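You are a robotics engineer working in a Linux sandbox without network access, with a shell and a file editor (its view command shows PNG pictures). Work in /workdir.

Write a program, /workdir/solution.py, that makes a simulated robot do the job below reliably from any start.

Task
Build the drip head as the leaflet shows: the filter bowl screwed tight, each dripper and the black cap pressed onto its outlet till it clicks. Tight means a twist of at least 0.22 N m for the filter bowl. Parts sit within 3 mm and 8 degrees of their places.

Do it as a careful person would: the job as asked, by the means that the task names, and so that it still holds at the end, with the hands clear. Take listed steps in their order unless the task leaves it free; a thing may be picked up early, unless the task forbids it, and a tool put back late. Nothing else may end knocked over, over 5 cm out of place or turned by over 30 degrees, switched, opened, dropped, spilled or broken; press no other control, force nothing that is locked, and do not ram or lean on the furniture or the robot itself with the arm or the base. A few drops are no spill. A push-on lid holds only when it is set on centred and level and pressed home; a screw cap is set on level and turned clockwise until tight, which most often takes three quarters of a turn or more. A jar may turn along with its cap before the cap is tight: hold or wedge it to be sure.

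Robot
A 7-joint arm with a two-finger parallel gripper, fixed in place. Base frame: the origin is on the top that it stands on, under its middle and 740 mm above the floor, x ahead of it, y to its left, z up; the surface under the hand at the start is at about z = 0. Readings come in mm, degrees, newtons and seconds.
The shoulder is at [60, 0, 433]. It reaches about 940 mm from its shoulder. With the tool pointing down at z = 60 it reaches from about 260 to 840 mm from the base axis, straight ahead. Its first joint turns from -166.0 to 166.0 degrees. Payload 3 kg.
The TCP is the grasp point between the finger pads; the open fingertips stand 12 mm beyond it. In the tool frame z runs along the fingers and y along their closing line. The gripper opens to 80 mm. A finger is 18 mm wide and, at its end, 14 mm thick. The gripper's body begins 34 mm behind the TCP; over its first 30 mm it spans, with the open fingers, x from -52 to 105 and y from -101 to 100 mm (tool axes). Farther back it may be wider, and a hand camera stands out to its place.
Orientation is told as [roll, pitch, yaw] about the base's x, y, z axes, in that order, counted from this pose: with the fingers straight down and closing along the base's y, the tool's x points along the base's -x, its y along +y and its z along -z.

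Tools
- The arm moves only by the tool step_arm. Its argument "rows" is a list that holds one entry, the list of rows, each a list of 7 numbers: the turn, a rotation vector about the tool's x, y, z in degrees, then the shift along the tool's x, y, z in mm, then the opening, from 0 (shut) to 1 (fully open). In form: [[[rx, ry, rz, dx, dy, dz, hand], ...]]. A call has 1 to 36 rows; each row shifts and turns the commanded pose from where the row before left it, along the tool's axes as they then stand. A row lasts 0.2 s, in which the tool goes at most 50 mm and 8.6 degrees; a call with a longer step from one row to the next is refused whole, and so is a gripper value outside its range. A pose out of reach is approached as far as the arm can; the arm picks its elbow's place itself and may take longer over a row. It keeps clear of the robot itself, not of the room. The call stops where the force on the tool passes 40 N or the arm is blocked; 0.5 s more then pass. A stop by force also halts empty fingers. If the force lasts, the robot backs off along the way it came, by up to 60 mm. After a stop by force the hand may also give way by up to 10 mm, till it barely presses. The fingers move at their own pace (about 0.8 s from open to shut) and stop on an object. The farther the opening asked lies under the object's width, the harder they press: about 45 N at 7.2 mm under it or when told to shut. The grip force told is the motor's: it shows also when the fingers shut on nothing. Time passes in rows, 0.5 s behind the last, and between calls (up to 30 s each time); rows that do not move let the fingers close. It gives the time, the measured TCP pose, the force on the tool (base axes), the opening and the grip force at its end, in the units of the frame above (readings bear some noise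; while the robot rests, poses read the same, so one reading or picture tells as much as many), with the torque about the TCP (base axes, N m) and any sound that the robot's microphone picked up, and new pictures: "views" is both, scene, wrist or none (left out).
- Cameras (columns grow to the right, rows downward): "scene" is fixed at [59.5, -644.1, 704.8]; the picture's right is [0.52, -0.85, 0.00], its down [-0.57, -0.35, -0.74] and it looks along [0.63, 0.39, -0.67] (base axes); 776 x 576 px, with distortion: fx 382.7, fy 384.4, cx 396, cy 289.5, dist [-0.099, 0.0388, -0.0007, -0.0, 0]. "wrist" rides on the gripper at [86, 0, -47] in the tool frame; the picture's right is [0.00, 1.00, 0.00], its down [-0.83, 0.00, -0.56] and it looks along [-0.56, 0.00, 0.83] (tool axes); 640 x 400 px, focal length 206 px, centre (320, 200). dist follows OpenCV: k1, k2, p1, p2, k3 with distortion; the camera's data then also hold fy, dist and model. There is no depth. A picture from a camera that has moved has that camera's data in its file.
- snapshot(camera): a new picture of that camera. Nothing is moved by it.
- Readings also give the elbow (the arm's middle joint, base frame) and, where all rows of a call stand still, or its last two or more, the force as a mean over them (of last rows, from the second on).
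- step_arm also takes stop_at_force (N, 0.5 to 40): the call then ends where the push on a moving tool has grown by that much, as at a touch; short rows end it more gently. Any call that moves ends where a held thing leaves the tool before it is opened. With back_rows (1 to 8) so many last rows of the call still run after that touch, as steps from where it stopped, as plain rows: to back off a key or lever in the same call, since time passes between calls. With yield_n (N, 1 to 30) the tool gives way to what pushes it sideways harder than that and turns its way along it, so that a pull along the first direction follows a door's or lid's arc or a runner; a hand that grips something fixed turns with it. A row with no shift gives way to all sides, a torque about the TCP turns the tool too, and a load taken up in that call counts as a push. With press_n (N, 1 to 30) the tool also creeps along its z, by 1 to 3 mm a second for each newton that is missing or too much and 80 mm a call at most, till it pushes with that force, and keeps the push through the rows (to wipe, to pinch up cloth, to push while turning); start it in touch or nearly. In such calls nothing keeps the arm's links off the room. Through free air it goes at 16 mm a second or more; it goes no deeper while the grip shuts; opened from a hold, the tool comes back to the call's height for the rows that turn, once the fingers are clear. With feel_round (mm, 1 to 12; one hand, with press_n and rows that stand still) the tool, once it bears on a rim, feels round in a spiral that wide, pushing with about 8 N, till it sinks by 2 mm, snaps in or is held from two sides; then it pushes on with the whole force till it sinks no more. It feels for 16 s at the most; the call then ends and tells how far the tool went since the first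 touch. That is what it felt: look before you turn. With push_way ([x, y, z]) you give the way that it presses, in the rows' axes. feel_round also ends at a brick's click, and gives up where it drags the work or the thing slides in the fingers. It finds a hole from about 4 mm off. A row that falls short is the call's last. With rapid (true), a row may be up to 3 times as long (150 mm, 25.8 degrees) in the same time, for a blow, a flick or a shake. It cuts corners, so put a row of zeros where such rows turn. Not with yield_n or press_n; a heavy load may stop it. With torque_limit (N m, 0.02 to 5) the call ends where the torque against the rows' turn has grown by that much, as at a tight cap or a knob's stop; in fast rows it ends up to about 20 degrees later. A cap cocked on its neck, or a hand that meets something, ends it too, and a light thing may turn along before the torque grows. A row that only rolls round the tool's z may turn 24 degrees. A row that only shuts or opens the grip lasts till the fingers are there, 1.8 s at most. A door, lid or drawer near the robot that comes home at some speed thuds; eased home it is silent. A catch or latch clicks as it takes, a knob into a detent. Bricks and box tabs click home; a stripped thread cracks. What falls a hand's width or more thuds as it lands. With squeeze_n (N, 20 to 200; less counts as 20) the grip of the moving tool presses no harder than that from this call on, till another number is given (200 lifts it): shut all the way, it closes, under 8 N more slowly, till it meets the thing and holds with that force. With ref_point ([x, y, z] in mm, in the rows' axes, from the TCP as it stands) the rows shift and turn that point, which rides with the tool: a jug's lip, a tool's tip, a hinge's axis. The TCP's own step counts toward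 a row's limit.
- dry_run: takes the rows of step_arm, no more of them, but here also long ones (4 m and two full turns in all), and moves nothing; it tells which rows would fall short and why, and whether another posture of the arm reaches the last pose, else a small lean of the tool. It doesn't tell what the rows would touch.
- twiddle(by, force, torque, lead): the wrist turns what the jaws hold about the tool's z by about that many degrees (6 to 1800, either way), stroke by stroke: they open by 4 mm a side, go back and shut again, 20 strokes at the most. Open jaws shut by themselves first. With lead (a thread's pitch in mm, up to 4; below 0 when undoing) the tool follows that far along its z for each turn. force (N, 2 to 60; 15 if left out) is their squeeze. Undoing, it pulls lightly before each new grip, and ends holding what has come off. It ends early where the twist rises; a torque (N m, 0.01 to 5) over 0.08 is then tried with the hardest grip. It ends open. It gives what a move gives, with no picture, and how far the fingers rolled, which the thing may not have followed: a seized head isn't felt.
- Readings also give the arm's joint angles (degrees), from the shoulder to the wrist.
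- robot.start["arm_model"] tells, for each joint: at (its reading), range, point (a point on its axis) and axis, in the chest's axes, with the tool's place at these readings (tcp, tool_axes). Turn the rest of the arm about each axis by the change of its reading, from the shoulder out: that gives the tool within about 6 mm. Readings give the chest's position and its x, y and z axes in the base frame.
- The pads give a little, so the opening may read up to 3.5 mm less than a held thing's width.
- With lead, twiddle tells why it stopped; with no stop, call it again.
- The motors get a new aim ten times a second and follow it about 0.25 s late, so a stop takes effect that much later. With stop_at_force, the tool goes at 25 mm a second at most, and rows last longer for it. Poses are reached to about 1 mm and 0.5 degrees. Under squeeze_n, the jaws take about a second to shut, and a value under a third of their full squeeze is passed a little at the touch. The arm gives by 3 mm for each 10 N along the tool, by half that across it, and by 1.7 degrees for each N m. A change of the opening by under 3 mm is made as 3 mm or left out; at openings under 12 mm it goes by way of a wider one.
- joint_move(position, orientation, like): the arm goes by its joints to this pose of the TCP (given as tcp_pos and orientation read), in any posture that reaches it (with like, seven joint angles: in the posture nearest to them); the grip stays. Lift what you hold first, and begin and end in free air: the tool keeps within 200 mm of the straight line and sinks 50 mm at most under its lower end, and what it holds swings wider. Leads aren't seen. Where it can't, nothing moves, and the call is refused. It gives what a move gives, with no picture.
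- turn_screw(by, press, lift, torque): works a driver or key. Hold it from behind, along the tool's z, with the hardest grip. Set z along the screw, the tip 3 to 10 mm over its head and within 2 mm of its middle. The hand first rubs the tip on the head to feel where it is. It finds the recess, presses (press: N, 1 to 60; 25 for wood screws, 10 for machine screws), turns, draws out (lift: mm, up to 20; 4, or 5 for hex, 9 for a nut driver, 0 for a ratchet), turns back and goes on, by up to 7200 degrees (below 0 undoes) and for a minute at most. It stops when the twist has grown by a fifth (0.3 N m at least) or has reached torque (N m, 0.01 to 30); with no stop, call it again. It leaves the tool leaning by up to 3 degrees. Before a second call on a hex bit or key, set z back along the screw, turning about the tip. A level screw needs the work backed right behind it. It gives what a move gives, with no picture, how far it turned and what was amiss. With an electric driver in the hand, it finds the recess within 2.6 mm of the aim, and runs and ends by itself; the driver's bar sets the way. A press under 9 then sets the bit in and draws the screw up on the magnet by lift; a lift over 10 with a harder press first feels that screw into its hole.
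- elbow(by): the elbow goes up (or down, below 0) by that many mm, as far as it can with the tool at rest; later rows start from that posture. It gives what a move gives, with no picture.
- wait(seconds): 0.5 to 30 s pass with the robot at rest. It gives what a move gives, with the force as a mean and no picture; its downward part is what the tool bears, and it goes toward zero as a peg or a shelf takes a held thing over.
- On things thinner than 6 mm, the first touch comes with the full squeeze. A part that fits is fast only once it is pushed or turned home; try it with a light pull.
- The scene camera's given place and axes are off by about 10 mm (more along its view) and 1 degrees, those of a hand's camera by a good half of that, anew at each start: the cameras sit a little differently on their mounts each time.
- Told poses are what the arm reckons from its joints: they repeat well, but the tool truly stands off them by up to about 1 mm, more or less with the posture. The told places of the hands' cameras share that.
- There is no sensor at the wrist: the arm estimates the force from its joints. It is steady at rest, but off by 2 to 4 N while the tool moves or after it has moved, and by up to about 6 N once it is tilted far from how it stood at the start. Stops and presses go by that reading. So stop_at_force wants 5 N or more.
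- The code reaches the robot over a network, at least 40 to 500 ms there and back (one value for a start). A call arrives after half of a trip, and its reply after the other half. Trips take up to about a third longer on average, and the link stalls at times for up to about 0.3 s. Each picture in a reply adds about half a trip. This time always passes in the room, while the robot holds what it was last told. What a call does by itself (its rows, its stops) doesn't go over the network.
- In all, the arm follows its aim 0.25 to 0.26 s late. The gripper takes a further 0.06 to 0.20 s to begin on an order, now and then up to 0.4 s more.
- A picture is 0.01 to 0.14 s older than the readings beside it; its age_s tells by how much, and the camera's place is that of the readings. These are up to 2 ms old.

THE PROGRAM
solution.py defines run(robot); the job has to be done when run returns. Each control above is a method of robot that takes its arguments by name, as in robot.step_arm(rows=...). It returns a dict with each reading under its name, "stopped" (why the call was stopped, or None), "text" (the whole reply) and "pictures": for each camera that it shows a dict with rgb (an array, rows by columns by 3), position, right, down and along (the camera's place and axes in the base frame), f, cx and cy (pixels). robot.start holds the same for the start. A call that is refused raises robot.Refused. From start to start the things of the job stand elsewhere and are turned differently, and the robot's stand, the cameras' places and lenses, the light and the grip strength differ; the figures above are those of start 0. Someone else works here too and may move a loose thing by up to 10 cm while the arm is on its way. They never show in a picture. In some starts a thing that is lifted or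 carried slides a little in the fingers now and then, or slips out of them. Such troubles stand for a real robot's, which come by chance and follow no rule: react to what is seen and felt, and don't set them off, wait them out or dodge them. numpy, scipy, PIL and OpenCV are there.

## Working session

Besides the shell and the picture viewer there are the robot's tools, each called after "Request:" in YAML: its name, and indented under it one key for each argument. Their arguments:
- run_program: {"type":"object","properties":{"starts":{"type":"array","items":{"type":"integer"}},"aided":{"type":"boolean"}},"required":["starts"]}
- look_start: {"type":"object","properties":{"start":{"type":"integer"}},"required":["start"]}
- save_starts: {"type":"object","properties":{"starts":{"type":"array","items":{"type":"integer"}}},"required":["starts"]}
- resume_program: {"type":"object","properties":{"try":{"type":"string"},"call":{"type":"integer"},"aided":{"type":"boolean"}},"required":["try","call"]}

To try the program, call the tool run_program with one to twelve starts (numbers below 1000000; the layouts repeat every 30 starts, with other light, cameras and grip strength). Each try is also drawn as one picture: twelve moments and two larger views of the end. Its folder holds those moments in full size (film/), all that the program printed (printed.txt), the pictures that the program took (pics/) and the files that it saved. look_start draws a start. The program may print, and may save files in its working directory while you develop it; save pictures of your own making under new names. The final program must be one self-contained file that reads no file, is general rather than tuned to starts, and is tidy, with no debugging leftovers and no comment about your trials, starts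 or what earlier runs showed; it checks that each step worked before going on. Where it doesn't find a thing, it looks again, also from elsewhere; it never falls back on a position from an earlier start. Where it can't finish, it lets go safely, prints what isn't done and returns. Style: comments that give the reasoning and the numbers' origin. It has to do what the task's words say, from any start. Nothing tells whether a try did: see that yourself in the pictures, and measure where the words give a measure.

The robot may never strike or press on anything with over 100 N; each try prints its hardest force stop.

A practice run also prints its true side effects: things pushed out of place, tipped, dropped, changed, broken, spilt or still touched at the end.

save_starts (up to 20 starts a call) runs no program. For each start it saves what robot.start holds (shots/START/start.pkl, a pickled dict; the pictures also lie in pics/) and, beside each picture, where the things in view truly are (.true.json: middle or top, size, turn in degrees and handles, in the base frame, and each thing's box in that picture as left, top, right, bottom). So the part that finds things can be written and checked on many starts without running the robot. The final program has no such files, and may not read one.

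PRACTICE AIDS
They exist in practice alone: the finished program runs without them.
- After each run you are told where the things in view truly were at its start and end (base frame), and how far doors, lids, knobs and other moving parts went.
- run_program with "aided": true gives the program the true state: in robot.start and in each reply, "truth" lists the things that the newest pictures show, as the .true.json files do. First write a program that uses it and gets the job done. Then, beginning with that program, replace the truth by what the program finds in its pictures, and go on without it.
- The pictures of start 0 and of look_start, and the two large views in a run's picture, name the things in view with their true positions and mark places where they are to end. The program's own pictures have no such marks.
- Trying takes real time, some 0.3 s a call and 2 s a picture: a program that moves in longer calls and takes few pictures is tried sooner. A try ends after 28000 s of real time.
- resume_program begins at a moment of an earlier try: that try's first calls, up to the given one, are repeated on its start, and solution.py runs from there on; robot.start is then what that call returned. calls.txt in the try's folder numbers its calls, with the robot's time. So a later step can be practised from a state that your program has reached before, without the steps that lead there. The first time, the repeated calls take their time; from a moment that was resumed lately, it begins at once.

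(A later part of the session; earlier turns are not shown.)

```bash
cd /workdir; cat src/d_world.py src/e_plan.py
```

```text
# -------------------------------------------------------------------------------- models of arm and bench

# The arm's measures and limits, from start["arm_model"]. With all joints at zero it points straight up.
SHOULDER = np.array([60.0, 0.0, 433.0])
UPPER_ARM, FOREARM = np.array([82.5, 0.0, 316.0]), np.array([-82.5, 0.0, 384.0])
WRIST_OFFSET, HAND_LENGTH = 88.0, 207.0
JOINT_LIMITS = np.array([(-164, 164), (-99, 99), (-164, 164), (27, 174), (-135, 135), (-33, 179), (-209, 119)]).T
PLENTY = 30.0           # more room than this is not told apart

# Upper arm, elbow, forearm and wrist as spheres [x, y, z, radius] in the frames that link_frames gives.
LINKS = [np.array(link, float) for link in (
    [(-82, 0, -170, 58), (-82, 0, -115, 58), (-70, 0, -60, 56), (-35, 45, -35, 54), (0, 20, 0, 57), (0, 62, 0, 56)],
    [(0, -20, 0, 57), (0, -62, 0, 56), (-40, -45, 35, 54), (-82, 0, 70, 57), (-82, 0, 115, 57)],
    [(0, 0, -220, 57), (0, 45, -180, 48), (0, 82, -130, 33), (0, 88, -90, 33), (0, 92, -50, 35), (0, 82, 0, 52)],
    [(0, 38, 0, 53), (0, 0, 0, 52), (-45, 0, 0, 48)])]

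# The hand behind its fingers, as spheres [x, y, z, radius] in the tool frame.
HAND = np.vstack([grid((-20, 20), np.linspace(-90, 90, 11), (-47,), (12,)),                 # palm
                  grid((0,), np.linspace(-70, 70, 5), (-72, -120), (33,)),                  # body
                  grid((-43,), (-15, 15), (-53, -73), (11,)),                               # the camera's clamp
                  [(88, -5, -60, 17), (88, 5, -60, 17), (65, 0, -75, 11), (45, 0, -85, 11)],  # camera and stalk
                  [(0, 0, -125, 46), (0, 0, -165, 50), (0, 0, -HAND_LENGTH, 50), (0, 0, -240, 48)]])


def finger_spheres(gap):
    finger = np.vstack([grid((-9, 0, 9), (0, 14), (FINGERTIP, 2, -8), (0,)),
                        grid((-6, 6), (8, 15), (-19,), (4,)), grid((-6, 6), (8, 20), (-31,), (4,))])
    finger[:, 1] += gap / 2
    return np.vstack([finger, finger * [1, -1, 1, 1]])


def rotation(axis, angles):
    return Rotation.from_euler(axis, np.reshape(angles, (-1, 1)), degrees=True).as_matrix()


def link_frames(joints):
    """Origins and axes of upper arm, elbow, forearm, wrist and tool for rows of joint angles."""
    q = np.atleast_2d(joints).T
    upper = rotation("z", q[0]) @ rotation("y", q[1]) @ rotation("z", q[2])
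    elbow, lower = SHOULDER + upper @ UPPER_ARM, upper @ rotation("y", q[3])
    wrist, forearm = elbow + lower @ FOREARM, lower @ rotation("z", q[4])
    hand = forearm @ rotation("y", q[5])
    tcp = wrist + hand @ [-WRIST_OFFSET, 0, HAND_LENGTH]
    return (elbow, upper), (elbow, lower), (wrist, forearm), (wrist, hand), (tcp, hand @ rotation("z", q[6]))


def slack(joints):
    """Degrees to the nearest limit of these joints, which are the arm's last."""
    low, high = JOINT_LIMITS[:, -joints.shape[-1]:]
    return np.minimum(joints - low, high - joints).min(axis=-1)


def postures(poses, swivels):
    """For each swivel (degrees of the elbow to the left of its highest place) the joint angles that reach the
    poses; NaN where none do. With the last joint fixed the others follow in closed form, so that one is scanned."""
    axes = tool_axes(poses)
    last = np.arange(JOINT_LIMITS[0, 6] + 8, JOINT_LIMITS[1, 6] - 7, 3.0)
    back = rotation("z", last).transpose(0, 2, 1)
    # In the wrist's axes: the line from the shoulder to the wrist, and the way up.
    line = np.einsum("ni,nij->nj", poses[:, :3] - SHOULDER, axes) @ back + [WRIST_OFFSET, 0, -HAND_LENGTH]
    up, span = axes[:, 2] @ back, np.linalg.norm(line, axis=-1)
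    a, b = np.linalg.norm(UPPER_ARM), np.linalg.norm(FOREARM)
    with np.errstate(invalid="ignore"):
        bend = np.arccos((span ** 2 - a ** 2 - b ** 2) / (2 * a * b)) + np.arcsin(UPPER_ARM[0] / a) - np.arcsin(FOREARM[0] / b)
        off_line = np.arccos((b ** 2 + span ** 2 - a ** 2) / (2 * b * span)) - np.arcsin(FOREARM[0] / b)
        spread = np.arccos(np.cos(off_line) * span / np.hypot(line[..., 0], line[..., 2]))
    flex = np.arctan2(-line[..., 0], line[..., 2]) + np.array([-spread, spread])
    forearm = np.stack([-np.sin(flex), 0 * flex, np.cos(flex)], axis=-1)
    roll = np.arctan2(-line[..., 1], -line[..., 0] * np.cos(flex) - line[..., 2] * np.sin(flex))
    left = np.cross(up, line)
    swivel = np.degrees(np.arctan2(-(forearm * left).sum(axis=-1), -(forearm * np.cross(line, left)).sum(axis=-1) / span))
    outer = np.stack(np.broadcast_arrays(*np.degrees([bend + 0 * flex, -roll, flex]), last[:, None]), axis=-1)
    outer, swivel = outer.reshape(-1, len(poses), 4), swivel.reshape(-1, len(poses))
    strain = (outer[..., 1] / 5) ** 2 + 20 * np.minimum(slack(outer) - 12, 0) ** 2
    for wanted in swivels:
        costs = np.nan_to_num((swivel - wanted) ** 2 + strain, nan=np.inf)
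        q = outer[costs.argmin(axis=0), np.arange(len(poses))]
        able = costs.min(axis=0) < 55 ** 2
        q[~able] = 0
        upper = axes @ (rotation("y", q[:, 0]) @ rotation("z", q[:, 1]) @ rotation("y", q[:, 2]) @ rotation("z", q[:, 3])).transpose(0, 2, 1)
        sign = np.where(upper[:, 2, :1] > 0, -1, 1)     # the upper arm leans back rather than turning right round
        inner = [bearing(sign * upper[..., 2]), sign[:, 0] * np.degrees(np.arccos(np.clip(upper[:, 2, 2], -1, 1))),
                 bearing(sign * upper[:, 2] * [-1, 1, 1])]
        yield np.where(able[:, None], np.column_stack([*inner, q]), np.nan)


def placed(spheres, origins, axes):
    """The centres of spheres that ride with each of the frames."""
    return spheres[:, :3] @ axes.transpose(0, 2, 1) + origins[:, None]


def joint_line(start, goal, stride):
    """Postures between two others, at most `stride` mm apart, and bent so that the TCP keeps to its straight line."""
    ends, axes = link_frames([start, goal])[-1]
    lean = np.degrees(np.linalg.norm(axes[1, :, 2] - axes[0, :, 2]))
    count = int(max(np.linalg.norm(ends[1] - ends[0]) / stride, abs(goal - start).max() / 120, lean / 40)) + 2
    between, wanted = np.linspace(start, goal, count)[1:-1], np.linspace(*ends, count)[1:-1]
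    for _ in range(3 if count > 2 else 0):
        tcp = link_frames((between[:, None] + np.eye(5, 7, -1)).reshape(-1, 7))[-1][0].reshape(-1, 5, 3)
        slopes = tcp[:, 1:] - tcp[:, :1]
        damped = slopes.transpose(0, 2, 1) @ slopes + 0.3 * np.eye(3)
        between[:, :4] += (slopes @ np.linalg.solve(damped, (wanted - tcp[:, 0])[..., None]))[..., 0]
    return np.vstack([between, goal])


class Solid:
    """A box, or a cylinder along its own z, given by its middle, axes and half sizes."""

    def __init__(self, middle, axes, half, cylinder=False):
        self.middle, self.axes, self.half, self.cylinder = middle, axes, np.array(half, float), cylinder
        self.extent = abs(axes) @ self.half

    @classmethod
    def box(cls, frame, low, high):
        return cls(frame.to_base(np.add(low, high) / 2), frame.axes, np.subtract(high, low) / 2)

    @classmethod
    def rod(cls, foot, axis, radius, low, high):
        axes = np.column_stack([*circle(axis, 4)[:2], axis])
        return cls(foot + axis * (low + high) / 2, axes, (radius, radius, (high - low) / 2), True)

    def corners(self):
        if self.cylinder:
            local = np.vstack([(circle(UP, 16) + end * UP) * self.half for end in (-1, 1)])
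        else:
            local = box_corners(-self.half, self.half)
        return local @ self.axes.T + self.middle

    def distance(self, points):
        local = abs((points - self.middle) @ self.axes)
        if self.cylinder:
            beyond = np.stack([np.hypot(local[..., 0], local[..., 1]), local[..., 2]], axis=-1) - self.half[1:]
        else:
            beyond = local - self.half
        return np.linalg.norm(np.maximum(beyond, 0), axis=-1) + np.minimum(beyond.max(axis=-1), 0)


def part_solids(part):
    return [Solid.rod(part.foot, part.axis, *cylinder) for cylinder in part.shape]


def manifold_solids(frame):
    solids = [Solid.box(frame, *box) for box in (PLATE, BAR, INLET)]
    solids += [Solid.rod(frame.origin, UP, SHOULDER_R, 0, DECK), Solid.rod(frame.origin, UP, NECK_R, 0, NECK_TOP)]
    solids += [Solid.rod(frame.to_base([x, y, 0]), UP, 7.5, 0, 13) for x, y in BOLTS]
    return solids + [Solid.rod(frame.to_base([x, 0, 0]), UP, BARB_R + 1, 0, BARB_TOP) for x in OUTLETS]


def leaflet_solids(leaflet):
    """The sheet, as the face of a leaning block, and the back of its stand."""
    axes = leaflet.axes @ Rotation.from_euler("x", -SHEET_LEAN, degrees=True).as_matrix()
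    middle = sheet_points(leaflet, 0, SHEET_LENGTH / 2) + axes[:, 1] * 50
    return [Solid(middle, axes, (SHEET_HALF + 2, 52, SHEET_LENGTH / 2 + 2)),
            Solid.box(leaflet, (-SHEET_HALF, 110, 0), (SHEET_HALF, STAND_DEPTH, 150))]


def nearest(solids, points, radii=0.0, most=PLENTY):
    """Distance of spheres from the nearest solid, up to `most`."""
    flat, radii = points.reshape(-1, 3), np.broadcast_to(radii, points.shape[:-1]).ravel()
    result, reach = np.full(len(flat), most), radii + most
    x, y, z = np.ascontiguousarray(flat.T)
    for solid in solids:
        near = np.flatnonzero(abs(y - solid.middle[1]) < reach + solid.extent[1])
        near = near[(z[near] - solid.middle[2] < reach[near] + solid.extent[2])
                    & (abs(x[near] - solid.middle[0]) < reach[near] + solid.extent[0])]
        result[near] = np.minimum(result[near], solid.distance(flat[near]) - radii[near])
    return result.reshape(points.shape[:-1])


class Bench:
    """What is known to stand on the bench."""

    CELL, LEVELS = 4.0, np.arange(2.0, 64.0, 6.0)

    def __init__(self, manifold, leaflets):
        self.manifold, self.leaflets = manifold, leaflets
        self.loose, self.fitted, self.clutter, self.rails = [], [], [], []
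        x, y = np.meshgrid(np.arange(-320.0, 660.0, self.CELL), np.arange(-340.0, 130.0, self.CELL))
        self.cells, self.tally, self.outline = manifold.to_base(np.dstack([x, y, 0 * x])), 0, None

    def fixtures(self):
        return manifold_solids(self.manifold) + [solid for part in self.fitted for solid in part_solids(part)]

    def sheets(self):
        return [solid for leaflet in self.leaflets for solid in leaflet_solids(leaflet)]

    def obstacles(self, ignore=None):
        return (self.fixtures() + self.sheets() + self.clutter + self.rails + [Solid.box(self.manifold, *SIGN_BOARD)]
                + [solid for part in self.loose if part is not ignore for solid in part_solids(part)])

    def hand_room(self, tcp, axes, gap, solids, held=None):
        """The clearance of the fingers, and that of the hand with the spheres `held` (tool frame)."""
        return np.column_stack([nearest(solids, placed(spheres, tcp, axes), spheres[:, 3]).min(axis=1)
                                for spheres in (finger_spheres(gap), HAND if held is None else np.vstack([HAND, held]))])

    def arm_room(self, joints, solids):
        """The clearance of the arm, less the 6 mm by which it may miss a posture, and the slack of its joints."""
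        centres = np.hstack([placed(link, *frame) for link, frame in zip(LINKS, link_frames(joints))])
        return np.column_stack([nearest(solids, centres, np.vstack(LINKS)[:, 3] + 6).min(axis=1),
                                np.minimum(1.5 * slack(joints), PLENTY)])

    def posture(self, poses, solids):
        """Joint angles for the poses and their arm_room. The elbow stays at its highest unless that is cramped."""
        joints, room = np.full((len(poses), 7), np.nan), np.full((len(poses), 2), -100.0)
        for trial in postures(poses, (0, -25, 25, -50)):
            cramped = np.flatnonzero(~np.isnan(trial[:, 0]) & (room.min(axis=1) < 15))
            if len(cramped):
                new = self.arm_room(trial[cramped], solids)
                better = new.min(axis=1) > room[cramped].min(axis=1) + 2
                joints[cramped[better]], room[cramped[better]] = trial[cramped[better]], new[better]
        return joints, room

    def room(self, poses, gap, ignore=None):
        """For each pose the clearances of fingers, hand and arm, and the slack of the joints."""
        poses, solids = np.atleast_2d(poses), self.obstacles(ignore)
        room = np.zeros((len(poses), 4))
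        room[:, :2] = self.hand_room(poses[:, :3], tool_axes(poses), gap, solids)
        free = room[:, 1] > 0
        if free.any():
            room[free, 2:] = self.posture(poses[free], solids)[1]
        return room

    def inside(self, points):
        """How far points lie inside the bench's edge."""
        return np.array([cv2.pointPolygonTest(self.outline, tuple(point[:2]), True) for point in np.atleast_2d(points)])

    def backdrop(self, view):
        """Mask of the manifold, the leaflets and the room beyond the bench."""
        mask = view.paint([solid.corners() for solid in self.fixtures() + self.sheets()], 2)
        corners = np.column_stack([self.outline[:, 0], np.zeros(len(self.outline))])
        return mask | ~view.paint([np.linspace(corners, np.roll(corners, 1, axis=0), 30).reshape(-1, 3)])

    def votes(self, view, unknown, levels):
        """For points at these levels over the bench: does the view see bare wood through them, or something else?"""
        seen = view.sample(np.where(unknown, np.nan, view.likeness("wood")),
                           view.project(self.cells + UP * np.reshape(levels, (-1, 1, 1, 1))), np.nan)
        return np.array([seen > 0.5, seen <= 0.5], np.int16)

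    def find_outline(self, views):
        bare, other = sum(self.votes(view, view.fingers(), 0.0) for view in views)[:, 0]
        labels = ndimage.label(ndimage.binary_opening((bare > 2 * other) & (bare > 1), iterations=2))[0]
        self.outline = cv2.convexHull(np.float32(self.cells[labels == np.bincount(labels[labels > 0]).argmax()][:, :2]))

    def carve(self, views):
        """Puts boxes round what is on the bench and is none of the parts: a point counts as taken unless bare
        wood has been seen through it."""
        for view in views:
            parts = view.paint([rim for part in self.loose for rim in part.rims()], 3)
            self.tally = self.tally + self.votes(view, view.fingers() | self.backdrop(view) | parts, self.LEVELS)
        known = self.fixtures() + self.sheets() + [solid for part in self.loose for solid in part_solids(part)]
        self.tally[1][:, nearest(known, self.cells + UP * 6) < 12] = 0
        taken = (self.tally[1] > 2) & (self.tally[0] < 1.5)
        heights = np.logical_and.accumulate(taken).sum(axis=0) * (self.LEVELS[1] - self.LEVELS[0])
        labels, count = ndimage.label(ndimage.binary_opening(heights > 0, np.ones((3, 3))))
        self.clutter = []
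        for blob in (labels == label for label in range(1, count + 1)):
            middle, size, angle = cv2.minAreaRect(np.float32(self.cells[blob][:, :2]))
            half = np.array(size) / 2 + self.CELL / 2
            self.clutter.append(Solid.box(Frame(*middle, angle), (*-half, 0), (*half, heights[blob].max() + 4)))
< truncated lines 262-377 >
...itertools.product((start[:3], goal[:3], open_bench), (1, 0)):
        ways.append([start, *(np.array([*place, end[3], end[4] * keep]) for end in (start, goal)), goal])
    routes = [np.array([start, goal])]
    for way, lift in itertools.product(ways, (0, 20, 45, 80, 130, 200, 300)):
        route = np.array([start, *([*pose[:2], max(start[2], goal[2]) + lift, *pose[3:]] for pose in way), goal])
        routes.append(route[np.append(effort(route[:-1], route[1:]) > 3, True) | (np.arange(len(route)) == 0)])
    routes.sort(key=lambda route: (effort(route[:-1], route[1:]) + 30).sum() + 4 * (held is not None) * route[:, 2].max())
    solids = solids + [Solid.box(bench.manifold, (-500, -500, -50), (900, 500, -8))]    # the bench, nearly

    def room(path):
        return np.hstack([bench.hand_room(*link_frames(path)[-1], gap, solids, held), bench.arm_room(path, solids)])

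    best, most = None, -10.0
    for route in routes:
        corners = np.vstack([joints, bench.posture(route[1:], solids)[0]])
        if np.isnan(corners).any():
            continue
        knots = np.vstack([joint_line(a, b, 350.0 if held is None else 70.0) for a, b in zip(corners, corners[1:])])
        path = np.vstack([np.linspace(a, b, int(abs(b - a).max() / 4 + abs(b - a)[:4].max() / 3) + 2)
                          for a, b in zip([joints, *knots], knots)])
        rooms = room(path)
        # Near its ends a route cannot have more room than they have.
        swept = np.linalg.norm(np.diff(placed(HAND[:22:10], *link_frames(path)[-1]), axis=0), axis=-1).max(axis=1)
        gone = np.append(0, swept.cumsum())[:, None]
        wanted = np.minimum(rooms[0] + gone / 12, rooms[-1] + (gone[-1] - gone) / 12) - 1
        spare = (rooms - np.minimum(wanted, [16, 16, 12, 6])).min()
        if spare >= 0:
            return knots
        if spare > most:
            best, most = knots, spare
    if best is None:
        raise Trouble("no clear route")
    return best


def find_lookout(bench, start, point, gap, distance, avoid=()):
    """A pose whose camera sees `point` from steeply above, past the fingers, and not from a place to avoid."""
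    leans = [UP] + [unit(UP + heading(angle) * 0.4) for angle in np.arange(0.0, 360.0, 60.0)]
    eyes = np.array([point + lean * distance * farther for lean in leans for farther in (1.0, 1.3, 1.7)])
    poses = np.vstack([poses_at(eye, all_yaws(30.0), (-15, 0, 15, 30)) for eye in eyes])
    eyes, axes = poses[:, :3].copy(), tool_axes(poses)
    poses[:, :3] -= axes @ CAMERA_PLACE
    sight = unit(point - eyes)
    right, down, _ = np.einsum("ni,nij->jn", sight, axes @ CAMERA_AXES)
    screened = nearest(bench.fixtures() + bench.sheets(), point + (eyes - point)[:, None] * np.linspace(0.1, 1, 16)[:, None])
    costs = (effort(start, poses) / 40 + np.linalg.norm(eyes - point, axis=1) / 8 + 100 * (1 + sight[:, 2])
             + 20 * np.hypot(right, down + 0.2) + 40 * (screened.min(axis=1) < 12)
             + 100 * sum(np.linalg.norm(eyes - place, axis=1) < 60 for place in avoid))
    costs[(down < -0.6) | (down > 0.1)] = np.inf
    index, _ = cheapest(costs, lambda i: 2 * penalty(bench.room(poses[i], gap) - 10))
    if index is None:
        raise Trouble("no place to look from")
    return poses[index]


@dataclass
class Move:
    """One pick and one set-down."""
    grasp: np.ndarray
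    gap: float
    put: np.ndarray
    cost: float
    mounts: bool = False
    square: bool = True     # the jaws come square to the part's axis


def openings(kind):
    """Openings for the approach with their costs: the wider, the more error is forgiven."""
    return [(width(kind) + (9 if kind == "gasket" else 14), 0.0), (width(kind) + 7, 12.0)]


def grasp_costs(bench, part, grasps, gaps=None):
    """The cost of each grasp, and its best opening."""
    gaps = gaps or openings(part.kind)
    palm = HAND[:, :3] @ tool_axes(grasps).transpose(0, 2, 1) + grasps[:, None, :3]
    touching = nearest(part_solids(part), palm, HAND[:, 3]).min(axis=1, initial=PLENTY) < 3
    costs = np.array([penalty(bench.room(grasps, gap, part)) + np.where(touching, np.inf, cost) for gap, cost in gaps])
    return costs.min(axis=0), np.array([gap for gap, _ in gaps])[costs.argmin(axis=0)]


def grip_height(kind):
    """How far from its foot a part is gripped. The fingertips then stay off the manifold, and the palm,
    34 mm behind the TCP, off the part. The gasket stands proud of the fingertips, so that the neck can take it."""
    return {"gasket": FINGERTIP + 1.2, "screen": 46.0, "bowl": 54.0}.get(kind, 16.0)


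def grips_round(kind, point, yaws, tilts):
    """Poses that hold an upright part whose axis passes through `point`."""
    poses = poses_at(point, yaws, tilts)
    if kind == "gasket":
        poses = np.vstack([poses, poses])
        sides = np.repeat([-1, 1], len(poses) // 2)[:, None]
        poses[:, :3] += sides * heading(poses[:, 3] + 90) * (GASKET_BORE + width(kind) / 2)
    return poses


def upright_grasps(bench, part):
    """Grasps of a part that stands on either end."""
    height = part.middle[2] - part.grip_length / 2 + grip_height(part.kind)
    yaws, tilts = all_yaws(), (0, 10, -10, 20, -20, 30, -30, 40)
    if part.kind == "gasket":       # so shallow a grip bears little tilt
        yaws, tilts = all_yaws(5.0), (0, 4, 8)
    grasps = grips_round(part.kind, [*part.middle[:2], height], yaws, tilts)
    grasps[:, 2] = np.maximum(height, lowest_tcp(grasps[:, 4]))
    return grasps[grasps[:, 2] < height + 3]


def plan_mount(bench, start, part, seat):
    """Takes an upright part to its seat, with the one tilt that suits both places best."""
    grasps = upright_grasps(bench, part)
    if part.kind == "bowl":         # it is screwed on about the fingers' axis
        grasps = grasps[grasps[:, 4] == 0]
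    elif part.kind == "gasket":     # it is let go at the top of the neck
        seat = seat + UP * (NECK_TOP + 3 - DECK)
    costs, gaps = grasp_costs(bench, part, grasps)
    puts = grips_round(part.kind, seat + UP * grip_height(part.kind), bench.manifold.yaw + all_yaws(), np.unique(grasps[:, 4]))
    put_costs = penalty(bench.room(puts, width(part.kind) + 10, part) + [3, 0, 0, 0])
    put_costs -= np.min(put_costs, initial=1e3)
    sides = [((poses[:, :3] - foot) * heading(poses[:, 3] + 90)).sum(axis=1)
             for poses, foot in ((grasps, part.middle), (puts, seat))]
    alike = (grasps[:, None, 4] == puts[:, 4]) & (abs(sides[0][:, None] - sides[1]) < 1)
    totals = ((costs + effort(start, grasps) / 100 + abs(grasps[:, 4]) * 0.4)[:, None] + put_costs
              + effort(grasps[:, None], puts) / 50 + np.where(alike, 0, np.inf))
    i, j = np.unravel_index(totals.argmin(), totals.shape)
    return Move(grasps[i], gaps[i], puts[j], totals[i, j], mounts=True)


def free_spots(bench, part):
    """Places to set a part down, with their costs: far from other things and from the bench's edge, in easy
    reach, and near where it is."""
    spots = bench.manifold.to_base(grid(range(-140, 420, 28), range(-225, -50, 25), (0,)))
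    clear = np.full(len(spots), 100.0)
    for solid in bench.obstacles(part):
        clear = np.minimum(clear, solid.distance(spots + UP * 8) - part.shape[0][0])
    edge = bench.inside(spots) - part.shape[0][0]
    reach = np.hypot(*(spots - SHOULDER)[:, :2].T)
    costs = (np.maximum(60 - clear, 0) / 2 + np.maximum(90 - edge, 0) / 3 + np.maximum(reach - 660, 0) / 8
             + np.linalg.norm(spots - part.middle, axis=1) / 40)
    good = np.flatnonzero((clear > 20) & (edge > 35) & (reach < 745))
    good = good[np.argsort(costs[good])]
    return spots[good], costs[good]


def set_down(held, spot, yaw, tilt):
    """The pose that sets the held part on the bench at `spot`, and the height from which it is left to fall."""
    pose = np.array([0, 0, 0, yaw, tilt], float)
    part = in_base(held, pose)
    pose[:3] = resting(part.kind, spot, part.axis).foot - part.foot
    fall = max(lowest_tcp(tilt) - pose[2], 0)
    return raised(pose, fall), fall


def plan_put(bench, part, grasp, tilts, spots, spot_costs, yaws=None):
    """The cheapest set-down among the spots for each (tilt, cost); `yaws` may name one yaw for each spot."""
    held = in_tool(part, grasp)
    puts, costs = [], []
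    for tilt, cost in tilts:
        over_origin, fall = set_down(held, np.zeros(3), 0.0, tilt)
        index, yaw = np.arange(len(spots)), yaws
        if yaws is None:
            index, yaw = np.repeat(index, len(all_yaws(20.0))), np.tile(all_yaws(20.0), len(spots))
        place = spots[index] + heading(yaw) * over_origin[0] + heading(yaw + 90) * over_origin[1] + UP * over_origin[2]
        puts.append(np.column_stack([place, yaw, np.full(len(yaw), tilt)]))
        costs.append(spot_costs[index] + cost + 3 * fall + effort(grasp, puts[-1]) / 60)
    puts, costs = np.vstack(puts), np.concatenate(costs)
    index, cost = cheapest(costs, lambda i: penalty(bench.room(puts[i], width(part.kind) + 10, part) - 2))
    return (None if index is None else puts[index]), cost


def lying_grasps(part, along, tilts, skews=(0.0,)):
    """Grasps of a lying part, `along` its axis from the foot, with the jaws square to it but for a skew."""
    point = part.foot + part.axis * along
    grasps = poses_at(point, bearing(part.axis) + grid((0, 180), skews).sum(axis=1), tilts)
    grasps[:, 2] = np.maximum(point[2], lowest_tcp(grasps[:, 4]))
    return grasps[grasps[:, 2] < point[2] + 7]


def raising_grasps(part):
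    """Grasps with the wrist leaning over the part's top end, from which it can be turned upright."""
    grasps = lying_grasps(part, grip_height(part.kind) + 0.5, (35, 40, 45, 50, -34, -40))
    return grasps[heading(grasps[:, 3]) @ part.axis * grasps[:, 4] > 0]


def turned_tilts(part, grasp, goal):
    """Tilts that bring the part's axis to within 20 degrees of the elevation `goal`, with their costs; a part
    that leans less than that settles by itself. A tall one tips over sooner."""
    tilts = np.arange(-54.0, 53.0, 2.0)
    axis = tool_axes(poses_at(np.zeros(3), [0.0], tilts)) @ in_tool(part, grasp).axis
    lean = abs(np.degrees(np.arcsin(np.clip(axis[:, 2], -1, 1))) - goal) * part.grip_length / width(part.kind)
    costs = lean * 0.7 + np.maximum(tilts - 46, 0) + 3 * np.maximum(lowest_tcp(tilts) - grip_height(part.kind), 0)
    return [(tilts[i], lean[i] * 0.7) for i in np.argsort(costs)[:5:2] if lean[i] < 20]


def plan_turn(bench, start, part, grasps, goal):
    """Picks a part and sets it down with its axis at the elevation `goal`."""
    best = Move(None, 0, None, np.inf)
    spots, spot_costs = free_spots(bench, part)
    if len(grasps) and len(spots):
        costs, gaps = grasp_costs(bench, part, grasps)
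        costs = costs + effort(start, grasps) / 100
        for i in np.argsort(costs)[:5]:
            tilts = turned_tilts(part, grasps[i], goal)
            if tilts and costs[i] < best.cost:
                put, cost = plan_put(bench, part, grasps[i], tilts, spots[:40], spot_costs[:40])
                if costs[i] + cost < best.cost:
                    best = Move(grasps[i], gaps[i], put, costs[i] + cost)
    return best


def plan_shift(bench, start, part):
    """Carries a part that is cramped, far away or badly turned to where the next move will be easy."""
    best = Move(None, 0, None, np.inf)
    spots, spot_costs = free_spots(bench, part)
    yaws = None
    if abs(part.axis[2]) > 0.5:
        grasps = upright_grasps(bench, part)
        costs, gaps = grasp_costs(bench, part, grasps)
    else:
        # Jaws that come askew turn the part square or take it by its ends; either serves to move it.
        skews = (0.0,) if part.grip_length > 30 else (0.0, -15.0, 15.0, -30.0, 30.0, 90.0, 75.0, 105.0, 45.0, -45.0)
        along = part.grip_length / 2 + 2
        grasps = lying_grasps(part, along, (0, 10, -10, 20, -20, 30, -30, 38, 45), skews)
        skew = abs(wrap(2 * (grasps[:, 3] - bearing(part.axis))) / 2)
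        costs, gaps = grasp_costs(bench, part, grasps)
        askew = skew > 20
        if askew.any():
            costs[askew], gaps[askew] = grasp_costs(bench, part, grasps[askew], [(46.0, 0.0), (40.0, 12.0)])
        costs += np.interp(skew, (0, 15, 30, 45, 75, 90), (0, 12, 40, 80, 60, 50))
        spots, spot_costs, yaws = raising_places(bench, part, spots[:30], spot_costs[:30])
    costs = costs + effort(start, grasps) / 100 + abs(grasps[:, 4]) * 0.2
    for i in np.argsort(costs)[:4]:
        if costs[i] < best.cost and len(spots):
            turn = None if yaws is None else wrap(yaws + 90 * np.round((grasps[i, 3] - bearing(part.axis)) / 90))
            put, cost = plan_put(bench, part, grasps[i], [(grasps[i, 4], 0.0)], spots, spot_costs, turn)
            if costs[i] + cost < best.cost:
                best = Move(grasps[i], gaps[i], put, costs[i] + cost, square=False)
    return best


def raising_places(bench, part, spots, spot_costs):
    """Spots and headings at which a lying part can be taken to raise it, even if it ends 10 degrees off."""
    headings = np.arange(0.0, 360.0, 10.0)
    places, costs = [], []
    for spot, spot_cost in zip(spots, spot_costs):
        grasps = poses_at(spot + UP * max(part.middle[2], lowest_tcp(45.0)), headings, (45,))
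        grasps[:, :3] += heading(headings) * (grip_height(part.kind) - part.grip_length / 2)
        room = bench.room(grasps, width(part.kind) + 14, part)
        cost = penalty(np.min([room, np.roll(room, 1, axis=0), np.roll(room, -1, axis=0)], axis=0) - 3) + spot_cost
        places += [(*spot, angle) for angle in headings[np.isfinite(cost)]]
        costs += list(cost[np.isfinite(cost)])
    places = np.reshape(places, (-1, 4))
    return places[:, :3], np.array(costs), places[:, 3]


def plan_move(bench, start, part, seat, shifts):
    """The next move for a part. A detour counts as 35, and more with each one already made."""
    if part.upright:
        move = plan_mount(bench, start, part, seat)
    elif part.axis[2] < -0.5:
        move = plan_turn(bench, start, part, upright_grasps(bench, part), 0.0)
    else:
        move = plan_turn(bench, start, part, raising_grasps(part), 90.0)
    detour = 35.0 * (1 + 2 * shifts)
    if move.cost > detour + 15:
        shift = plan_shift(bench, start, part)
        if shift.cost + detour < move.cost:
            move = shift
    if not np.isfinite(move.cost):
        raise Trouble(f"no way to take the {part.kind} part")
    return move


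def stroke_range(bench, point):
    """The yaw from which the hand can screw at `point`, and how far: a third of a turn if there is room."""
    poses = poses_at(point, bearing(point - SHOULDER) - np.arange(-180.0, 100.0, 10.0), (0,))
    costs = penalty(np.maximum(bench.room(poses, 60.0), [PLENTY, 0, 0, 0])) + abs(poses[:, 3] - poses[:, 3].mean()) / 50
    spans = [(costs[i:i + count + 1].max() + 60 / count, poses[i, 3], 10.0 * count)
             for count in (12, 9, 6, 4) for i in range(len(poses) - count)]
    return min(spans)[1:]
```

```bash
cd /workdir; sed -n 260,400p src/d_world.py; sed -n 1,95p src/e_plan.py
```

```text
            half = np.array(size) / 2 + self.CELL / 2
            self.clutter.append(Solid.box(Frame(*middle, angle), (*-half, 0), (*half, heights[blob].max() + 4)))

    def plausible(self, place):
        """Whether a loose part can lie there: on the bench near the manifold, and not inside something."""
        x = self.manifold.to_local(place)[0]
        return x < 540 and self.inside(place)[0] > -12 and nearest(self.fixtures() + self.sheets(), place[None])[0] > 1

    def observe(self, view, held=None):
        """Brings the list of loose parts up to date with a view."""
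        hidden = view.fingers() | view.paint(held.rims() if held else [], 4)
        covered, found = self.backdrop(view) | hidden, []
        for kind, count in KIT.items():
            count -= sum(part.kind == kind for part in self.fitted + ([held] if held else []))
            known = [part for part in self.loose if part.kind == kind]
            seen = self.search(view, kind, known, found, covered, hidden) if count else []
            for old in known:
                same = [part for part in seen if np.linalg.norm(part.middle - old.middle) < 18]
                if same and trust(old) > trust(same[0]) + 0.1 and np.linalg.norm(same[0].middle - old.middle) < 8:
                    seen[seen.index(same[0])] = old
                elif not same and not (in_sight(view, old, hidden) and trust_in(view, old) > 0.8 * old.clarity):
                    seen.append(old)
            # Of look-alikes only the best are kept; the others stay clutter.
            for part in sorted(seen, key=lambda part: -part.match - 0.2 * part.clarity)[:count]:
                found.append(part)
                covered = covered | view.paint(part.rims(), 1)
        self.loose = found
        for part in found:
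            if part.kind == "gasket" and part.foot[2] > 5 and trust(part) > 0.6:
                self.rails = [Solid.box(Frame(*part.foot[:2], self.manifold.yaw), *rail) for rail in RAILS]

    def search(self, view, kind, known, others, covered, hidden):
        seen = []
        places = [part.middle for part in known if in_sight(view, part, hidden)]
        for place in places + list(seeds(view, kind, hidden if kind in COLOURS else covered)):
            if (self.plausible(place) and np.linalg.norm(place - view.place) < 540
                    and all(np.linalg.norm(place - part.middle) > 12 for part in seen + others)):
                part = fit_part(view, kind, place, covered, hidden)
                if (part is not None and part.match > 0.55 and self.plausible(part.middle)
                        and all(np.linalg.norm(part.middle - other.middle) > 14 for other in seen + others)):
                    seen.append(part)
        return seen


# ---------------------------------------------------------------------------------------------- planning

def width(kind):
    """The width of a part where it is gripped. The soft gasket stays round only if taken by its wall."""
    radius = SHAPES[kind][1 if kind == "bowl" else 0][0]
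    return radius - GASKET_BORE if kind == "gasket" else 2 * radius


def lowest_tcp(tilt):
    """The height at which a tilted hand, by its fingertips, camera or clamp, comes to 1 mm off the bench."""
    t = np.radians(tilt)
    corners = np.array([(-9, FINGERTIP), (9, FINGERTIP), (-52, -45), (95, -48), (105, -62)])
    return 1.0 + np.max([z * np.cos(t) - x * np.sin(t) for x, z in corners], axis=0)


def all_yaws(step=15.0):
    return np.arange(-180.0, 180.0, step)


def poses_at(point, yaws, tilts):
    turns = grid(yaws, tilts)
    return np.hstack([np.tile(point, (len(turns), 1)), turns])


def in_tool(part, pose):
    """The part in the frame of the tool that grips it there."""
    axes = tool_axes(pose)
    return Part(part.kind, (part.foot - pose[:3]) @ axes, part.axis @ axes)


def in_base(held, pose):
    axes = tool_axes(pose)
    return Part(held.kind, axes @ held.foot + pose[:3], axes @ held.axis)


def part_spheres(part):
    points = np.vstack(part.rims(10) + [part.middle + circle(part.axis, 10) * part.shape[0][0]])
    return np.column_stack([points, np.zeros(len(points))])


def effort(start, goals):
    """A rough measure of the way between poses, in mm."""
    change = abs(pose_change(start, goals))
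    return np.linalg.norm(change[..., :3], axis=-1) + 2 * change[..., 3] + 2 * change[..., 4]


def penalty(room):
    """Costs rise steeply as the room shrinks; under 1.5 mm, the error of the model, a pose is ruled out."""
    return np.where(room > 1.5, (200 / np.clip(room, 1.5, 20) - 10) * [0.4, 1, 1, 0.6], np.inf).sum(axis=-1)


def cheapest(costs, extra, batch=150, most=3000):
    """The index and the total of the cheapest candidate. `extra(indices)` gives the costs that take long
    to compute; they are asked for only while they can matter."""
    order = np.argsort(costs)[:most]
    best, least = None, np.inf
    for indices in (order[start:start + batch] for start in range(0, len(order), batch)):
        if costs[indices[0]] >= least - 1:
            break
        totals = costs[indices] + extra(indices)
        if totals.min() < least:
            best, least = indices[totals.argmin()], totals.min()
    return best, least


def find_route(bench, joints, goal, gap, held=None):
    """Postures from the present one to a free pose: direct, or straight up, across and straight down. The hand
    turns either on the way or at one place of it. A held part goes low and in short strides, which are slow:
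    if it slips, it does not fly far."""
    solids, start = bench.obstacles(), pose_of(*(row[0] for row in link_frames(joints)[-1]))
    x = bench.manifold.to_local((start[:3] + goal[:3]) / 2)[0]
    open_bench = bench.manifold.to_base([np.clip(x, -50, 300), -90, 0])
    ways = [[start, goal], [goal], [start]]
    for place, keep in itertools.product((start[:3], goal[:3], open_bench), (1, 0)):
        ways.append([start, *(np.array([*place, end[3], end[4] * keep]) for end in (start, goal)), goal])
    routes = [np.array([start, goal])]
    for way, lift in itertools.product(ways, (0, 20, 45, 80, 130, 200, 300)):
        route = np.array([start, *([*pose[:2], max(start[2], goal[2]) + lift, *pose[3:]] for pose in way), goal])
        routes.append(route[np.append(effort(route[:-1], route[1:]) > 3, True) | (np.arange(len(route)) == 0)])
    routes.sort(key=lambda route: (effort(route[:-1], route[1:]) + 30).sum() + 4 * (held is not None) * route[:, 2].max())
    solids = solids + [Solid.box(bench.manifold, (-500, -500, -50), (900, 500, -8))]    # the bench, nearly

    def room(path):
        return np.hstack([bench.hand_room(*link_frames(path)[-1], gap, solids, held), bench.arm_room(path, solids)])

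    best, most = None, -10.0
    for route in routes:
        corners = np.vstack([joints, bench.posture(route[1:], solids)[0]])
        if np.isnan(corners).any():
            continue
        knots = np.vstack([joint_line(a, b, 350.0 if held is None else 70.0) for a, b in zip(corners, corners[1:])])
        path = np.vstack([np.linspace(a, b, int(abs(b - a).max() / 4 + abs(b - a)[:4].max() / 3) + 2)
                          for a, b in zip([joints, *knots], knots)])
```

```bash
cd /workdir; cat src/c_parts.py; sed -n 1,140p src/b_vision.py
```

```text
def resting(kind, place, axis, floor=0.0):
    """The part with its middle over `place` and its lowest point on `floor`."""
    part = Part(kind, np.zeros(3), np.asarray(axis, float))
    lowest = min(h * axis[2] - radius * np.hypot(*axis[:2]) for radius, *ends in part.shape for h in ends)
    part.foot = np.array([*(place[:2] - part.middle[:2]), floor - lowest])
    return part


def lying_axis(kind, angle):
    """The bowl lies on its collar and on its closed end, which is 3 degrees lower."""
    return unit(heading(angle) - UP * (0.052 if kind == "bowl" else 0.0))


def stances(kind, place, step):
    """The ways in which a part can rest at a place."""
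    if kind == "gasket":
        return [resting(kind, place, UP, REST_TOP), resting(kind, place, UP)]
    turns = np.arange(0.0, 180.0 if len(SHAPES[kind]) == 1 else 360.0, step)
    axes = [UP, -UP] if kind == "bowl" else [UP]
    return [resting(kind, place, axis) for axis in axes + [lying_axis(kind, angle) for angle in turns]]


def silhouette(view, part, border):
    """The part's mask in a patch of the picture, a rim round it, and the patch's top left pixel."""
    outlines = [view.project(points) for points in part.rims()]
    corner = np.floor(np.vstack(outlines).min(axis=0)).astype(int) - border
    size = np.minimum(np.ceil(np.vstack(outlines).max(axis=0)).astype(int) + border - corner, 500)
    fine = np.zeros(size[::-1] * 3, np.uint8)

    def fill(outline, value):
        cv2.fillConvexPoly(fine, cv2.convexHull(np.int32((outline - corner) * 3 + 1.5)), value)

    for outline in outlines:
        fill(outline, 255)
    if part.kind == "gasket":
        fill(view.project(part.middle + circle(part.axis, 24) * (GASKET_BORE - 0.5)), 0)
    mask = cv2.resize(fine, tuple(size), interpolation=cv2.INTER_AREA).astype(np.float32) / 255
    disc = cv2.getStructuringElement(cv2.MORPH_ELLIPSE, (2 * border - 1,) * 2)
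    return mask, cv2.dilate(mask, disc) - mask, corner


def patch(image, corner, size, outside=0.0):
    return cv2.warpAffine(image, np.float32([[1, 0, -corner[0]], [0, 1, -corner[1]]]), tuple(size[::-1]),
                          flags=cv2.INTER_NEAREST, borderValue=outside)


def pixels_per_mm(view, point):
    return view.focal / max((point - view.place) @ view.axes[:, 2], 30.0)


def agreement(view, part, like, known):
    """Overlap over union of the silhouette and the likeness where that is `known`, and the share known."""
    mask, rim, corner = silhouette(view, part, int(3 + 5 * pixels_per_mm(view, part.middle)))
    like, known = patch(like, corner, mask.shape), patch(known, corner, mask.shape)
    overlap = (np.minimum(mask, like) * known).sum()
    union = (np.maximum(mask, like * (mask + rim)) * known).sum()
    return overlap / (union + 1e-6), (mask * known).sum() / (mask.sum() + 1e-6)


def outline_error(view, part, cover, known):
    """How far the outline seen lies off the part's, in mm. Unlike the overlap, this weighs a dripper's thin
    nozzle heavily. Blur shifts the whole outline by up to a pixel, which does not count."""
    scale = pixels_per_mm(view, part.middle)
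    mask, rim, corner = silhouette(view, part, int(2 + 10 * scale))
    cover, counted = patch(cover, corner, mask.shape), patch(known, corner, mask.shape) * (mask + rim)
    mask, cover, counted = (cv2.resize(image, None, fx=3, fy=3) for image in (mask, cover, counted))
    outside, inside = (cv2.distanceTransform(np.uint8(side), cv2.DIST_L2, 3) / 3 for side in (mask < 0.5, mask >= 0.5))
    off = outside - np.minimum(inside, 1 + 2 * scale) - np.array([-1.0, -0.5, 0.0, 0.5])[:, None, None]
    error = ((cover - (off < 0)) * off * counted).sum(axis=(1, 2)).min() / 9 / scale ** 3
    return np.sqrt(error / (part.grip_length + 2 * part.shape[0][0]))


def coverage(view, part):
    """How much of each pixel a coloured part covers, judged against its own tint as this view shows it."""
    tint = contrast(view, part) / (view.light + 6)
    mask, _, corner = silhouette(view, part, 2)
    weight = mask * patch(view.likeness(part.kind), corner, mask.shape) + 1e-6
    own = max(np.average(patch(tint, corner, mask.shape), weights=weight), 0.01)
    others = np.max([view.likeness(kind) for kind in COLOURS if kind != part.kind], axis=0)
    return ramp(tint / own, 0.45, 0.3) * (1 - cv2.dilate(cv2.erode(others, None), None, iterations=2))


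def slide(view, part, evidence, radius):
    """Slides the part over the bench, up to `radius`, to where its silhouette gathers most evidence."""
    scale = pixels_per_mm(view, part.middle)
    mask, _, corner = silhouette(view, part, 2)
    reach = int(radius * scale) + 2
    gain = cv2.matchTemplate(patch(evidence, corner - reach, np.add(mask.shape, 2 * reach)), mask, cv2.TM_CCORR)
    near_best = gain >= gain.max() - 0.02 * abs(gain.max())
    row, column = np.unravel_index(np.argmax(gain), gain.shape)
    labels = ndimage.label(near_best)[0]
    shift = np.array(ndimage.center_of_mass(labels == labels[row, column]))[::-1] - reach
    place = view.at_height(view.project(part.middle) + shift, part.middle[2])
    return part if place is None else Part(part.kind, part.foot + place - part.middle, part.axis)


def contrast(view, part):
    """A map that is linear in the colours, high on the part and zero on wood in any shade."""
    if part.kind == "black":
        return -view.light - view.warmth
    if part.kind == "screen":
        return -view.warmth
    mask, _, corner = silhouette(view, part, 2)
    weight = mask * patch(view.likeness(part.kind), corner, mask.shape)
    colour = (patch(view.rgb, corner, mask.shape) * weight[..., None]).sum(axis=(0, 1))
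    wood = unit(np.array(WOOD))
    return view.rgb @ np.float32(unit(colour - wood * (colour @ wood)))


def part_edges(view, part):
    """The part's edges as the camera sees them, each with the map that shows it."""
    image = contrast(view, part)
    outlines = [cylinder_outline(part.foot, part.axis, cylinder, view.place, 36 if cylinder[0] > 5 else 12)
                for cylinder in part.shape]
    hulls = [cv2.convexHull(np.float32(view.project(points))) for points in part.rims()]
    for index, edges in enumerate(outlines):
        outer = [all(cv2.pointPolygonTest(hull, tuple(pixel), True) < -1 for hull in hulls[:index] + hulls[index + 1:])
                 for pixel in view.project(edges[:, :3])]
        yield edges[outer], image
    if part.kind == "gasket":       # of its bore the near side shows the upper rim, the far side the lower
        rims = [edge_ring(part.foot + part.axis * h, part.axis, GASKET_BORE, 36) * np.repeat([1, 1, -1], 3)
                for h in (0.0, part.grip_length)]
        facing = ((view.place - rims[0][:, :3]) * rims[0][:, 6:]).sum(axis=1) > 0
        yield np.where(facing[:, None], *rims), image
    if part.kind == "screen" and part.upright:
        yield edge_ring(part.foot + part.axis * part.grip_length, part.axis, SCREEN_BORE, 36), -view.light


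def refine(view, part, moved, spread, hidden, reaches=(3, 2, 1.5)):
    """Fits the part's edges; `moved(part, values)` displaces it, by about `spread` at most.
    Returns the part and the share of its edge points that agree."""
    values = np.zeros(len(spread))
    for reach in reaches:
        now = moved(part, values)
        matches = [(edges, *find_edges(view, image, edges, reach, 6, hidden)) for edges, image in part_edges(view, now)]
        points, found, normals, pixels = (np.concatenate(column) for column in zip(*matches))

        def misfit(trial):
            then = moved(part, trial)
            turn = Rotation.from_rotvec(np.cross(now.axis, then.axis))
            placed = turn.apply(points[:, :3] - now.foot) + then.foot
            return ((view.project(placed) - pixels) * normals).sum(axis=1)[found]

        values, errors = settle(values, misfit, 0 * values, spread, 0.4 * reach)
    return moved(part, values), (abs(errors) < 1.2).sum() / len(found)


def shifted_on_bench(part, values):
    axis = Rotation.from_rotvec(UP * values[2], degrees=True).apply(part.axis)
    return Part(part.kind, part.middle + [*values[:2], 0] - axis * part.grip_length / 2, axis)


def fit_part(view, kind, place, backdrop, hidden):
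    """The best stance of a part near `place`, or None. Pixels of the `backdrop`, the known things that may
    be before or behind the part, count only if they have the part's own colour."""
    like = view.likeness(kind)
    known = np.float32(~hidden & (~backdrop | (like > 0.5) & (kind in COLOURS)))
    evidence = (2 * like - 1) * known
    trials = [slide(view, part, evidence, 8 + part.grip_length / 3) for part in stances(kind, place, 15.0)]
    cover = coverage(view, trials[0]) if len(SHAPES[kind]) > 1 else None

    def fault(part):
        if cover is not None:
            return outline_error(view, part, cover, known)
        return -agreement(view, part, like, known)[0] + 0.1 * (not part.upright)    # these lie only after a mishap

    trials = [refine(view, slide(view, part, evidence, 3), shifted_on_bench, [3, 3, 10], known < 0.5)[0]
              for part in sorted(trials, key=fault)[:3]]
    best = min(trials, key=fault)
    best.match, share = agreement(view, best, like, known)
    best.clarity = trust_in(view, best)
    return best if share > 0.55 else None


def seeds(view, kind, hidden):
    """Places on the bench where a patch of the kind's colour and of about its size is seen."""
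    sample = stances(kind, np.zeros(3), 360.0)[0]
    _, _, stats, centres = cv2.connectedComponentsWithStats(np.uint8((view.likeness(kind) > 0.5) & ~hidden))
    area = 700.0 if kind == "gasket" else 2 * sample.shape[0][0] * sample.grip_length
    for (*_, pixels), centre in zip(stats[1:], centres[1:]):
        place = view.at_height(centre, sample.middle[2]) if pixels > 15 else None
        if place is not None and 0.2 < pixels / pixels_per_mm(view, place) ** 2 / area < 5:
            yield place


def in_sight(view, part, hidden):
    return view.sample(np.float32(hidden), view.project(np.vstack(part.rims(8))), 1.0).mean() < 0.3


def trust_in(view, part):
    """How well a view can tell a part's stance, 0 to 1: best from close by and from steeply above."""
    sight = view.place - part.middle
    distance = np.linalg.norm(sight)
    return float(min(sight[2] / distance / 0.87, 1) ** 2 * min(220 / distance, 1))


def trust(part):
    return part.match * part.clarity


# ------------------------------------------------------------------------------------------------ vision

def ramp(value, middle, width):
    return np.clip((value - middle) / width + 0.5, 0, 1)


class Lens:
    """What is learnt about the hand camera: the error of its mount and its colour cast."""

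    def __init__(self):
        self.mount = np.zeros(6)    # turn (degrees) and shift, in the camera's axes
        self.gains = np.ones(3)


class View:
    """One picture of the hand camera, with the colour maps made from it."""

    def __init__(self, picture, gap, lens):
        told = np.column_stack([picture["right"], picture["down"], picture["along"]])
        self.told_axes = Rotation.from_matrix(told).as_matrix()
        self.told_place = np.array(picture["position"], float)
        self.tool_axes = self.told_axes @ CAMERA_AXES.T
        self.tcp = self.told_place - self.tool_axes @ CAMERA_PLACE
        self.focal = picture["f"]
        self.centre = np.array([picture["cx"], picture["cy"]]) - 0.5
        self.raw, self.gap, self.lens = picture["rgb"], gap, lens
        self.size = self.raw.shape[:2]
        self.develop()

    def develop(self):
        """Applies what is known about the lens by now."""
        self.set_mount(self.lens.mount)
        self.rgb = cv2.GaussianBlur(self.raw.astype(np.float32), (0, 0), 0.7) * np.float32(self.lens.gains)
        self.hue, _, self.value = cv2.split(cv2.cvtColor(self.rgb, cv2.COLOR_RGB2HSV))
        self.chroma = self.value - self.rgb.min(axis=2)
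        self.saturation = self.chroma / (self.value + 6)    # the 6 keeps grain in the dark from counting
        self.light = self.rgb.mean(axis=2)
        self.warmth = self.rgb[..., 0] - self.rgb[..., 2]
        self.maps = {}

    def set_mount(self, mount):
        self.axes = self.told_axes @ Rotation.from_rotvec(mount[:3], degrees=True).as_matrix()
        self.place = self.told_place + self.told_axes @ mount[3:]

    def project(self, points):
        local = (points - self.place) @ self.axes
        return local[..., :2] / np.maximum(local[..., 2:], 1.0) * self.focal + self.centre

    def at_height(self, pixel, z):
        """Where a pixel's ray meets the level z; None if it looks over the horizon."""
        ray = self.axes @ np.append((np.asarray(pixel) - self.centre) / self.focal, 1.0)
        return self.place + ray * (z - self.place[2]) / ray[2] if ray[2] < -0.1 else None

    def sample(self, image, pixels, outside=0.0):
        return ndimage.map_coordinates(image, [pixels[..., 1], pixels[..., 0]], order=1, cval=outside)

    def paint(self, solids, grow=0):
        """Mask of convex solids, each given by its corners."""
        mask = np.zeros(self.size, np.uint8)
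        for corners in solids:
            ahead = (corners - self.place) @ self.axes[:, 2] > 5
            if ahead.sum() > 2:
                hull = cv2.convexHull(np.int32(np.round(self.project(corners[ahead]) * 8)))
                cv2.fillConvexPoly(mask, hull, 1, shift=3)
        return cv2.dilate(mask, np.ones((2 * grow + 1,) * 2, np.uint8)) > 0

    def fingers(self, grow=4):
        """Mask of the fingers, and of the palm along the picture's lower edge."""
        mask = self.paint([block @ self.tool_axes.T + self.tcp for block in finger_blocks(self.gap)], grow)
        mask[-20:] = True
        return mask

    def likeness(self, kind):
        """How much each pixel looks like `kind`, 0 to 1."""
        if kind not in self.maps:
            if kind in COLOURS:
                hue, width, least = COLOURS[kind]
                like = ramp(-abs(wrap(self.hue - hue)), -width, 6) * ramp(self.saturation, least, 0.16)
            elif kind == "wood":
                like = (ramp(-abs(self.hue - 36), -16, 6) * ramp(self.saturation, 0.15, 0.08)
                        * ramp(-self.saturation, -0.58, 0.08))
            elif kind == "paper":
                like = ramp(-self.saturation, -0.13, 0.08) * ramp(self.light, 75, 60)
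            else:
                # The sides of cap and screen mirror the wood's colour, but are darker or paler than it.
                wood = self.likeness("wood") + 1e-3
                shade, tint = (image * cv2.blur(wood, (131, 131)) / (cv2.blur(wood * image, (131, 131)) + 1e-6)
                               for image in (self.light, self.warmth / (self.value + 15)))
                if kind == "black":
                    like = np.maximum(ramp(-tint, -0.5, 0.2) * ramp(-shade, -0.95, 0.2), ramp(-shade, -0.45, 0.14))
                else:
                    like = np.maximum(ramp(-tint, -0.7, 0.2), ramp(-shade, -0.62, 0.16))
                like *= ramp(-tint, -1.1, 0.2) * ramp(self.warmth / (self.value + 15), -0.24, 0.08)
            self.maps[kind] = like.astype(np.float32)
        return self.maps[kind]


def edge_line(start, end, count, outward):
    """An edge is rows of [point, tangent, a direction that leads out of the thing]."""
    start, end = np.array(start, float), np.array(end, float)
    points = np.linspace(start, end, count + 2)[1:-1]
    return np.hstack([points, np.tile([*unit(end - start), *outward], (count, 1))])


def edge_ring(centre, axis, radius, count):
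    ring = circle(axis, count)
    return np.hstack([centre + ring * radius, np.cross(axis, ring), ring])


def cylinder_outline(foot, axis, cylinder, eye, count):
    """The edges of a cylinder that make its silhouette as seen from `eye`."""
    radius, low, high = cylinder
    edges = []
    for height, face in ((low, -axis), (high, axis)):
        rim = edge_ring(foot + axis * height, axis, radius, count)
        sight = eye - rim[:, :3]
        rim = rim[((sight * rim[:, 6:]).sum(axis=1) > 0) != (sight @ face > 0)]
        rim[:, 6:] += face
        edges.append(rim)
    across = eye - foot - axis * ((eye - foot) @ axis)
    cosine = radius / max(np.linalg.norm(across), 1e-6)
    if cosine < 1:
        for side in (-1, 1):
            normal = unit(across) * cosine + side * np.cross(axis, unit(across)) * np.sqrt(1 - cosine ** 2)
            line = foot + normal * radius
            edges.append(edge_line(line + axis * low, line + axis * high, count // 3, normal))
    return np.vstack(edges)


def find_edges(view, image, edges, reach, least, hidden):
    """Seeks each edge point across its edge, up to `reach` pixels, where `image` falls going outward.
    Returns which were found, their normals in the picture and the pixels where they were found."""
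    pixels = view.project(edges[:, :3])
    tangent = view.project(edges[:, :3] + 0.1 * edges[:, 3:6]) - pixels
    outward = view.project(edges[:, :3] + 0.1 * edges[:, 6:]) - pixels
    normal = unit(tangent[:, ::-1] * [1, -1])
    normal *= np.sign((normal * outward).sum(axis=1))[:, None]
    steps = np.arange(-reach - 1, reach + 1.01, 0.25)
```

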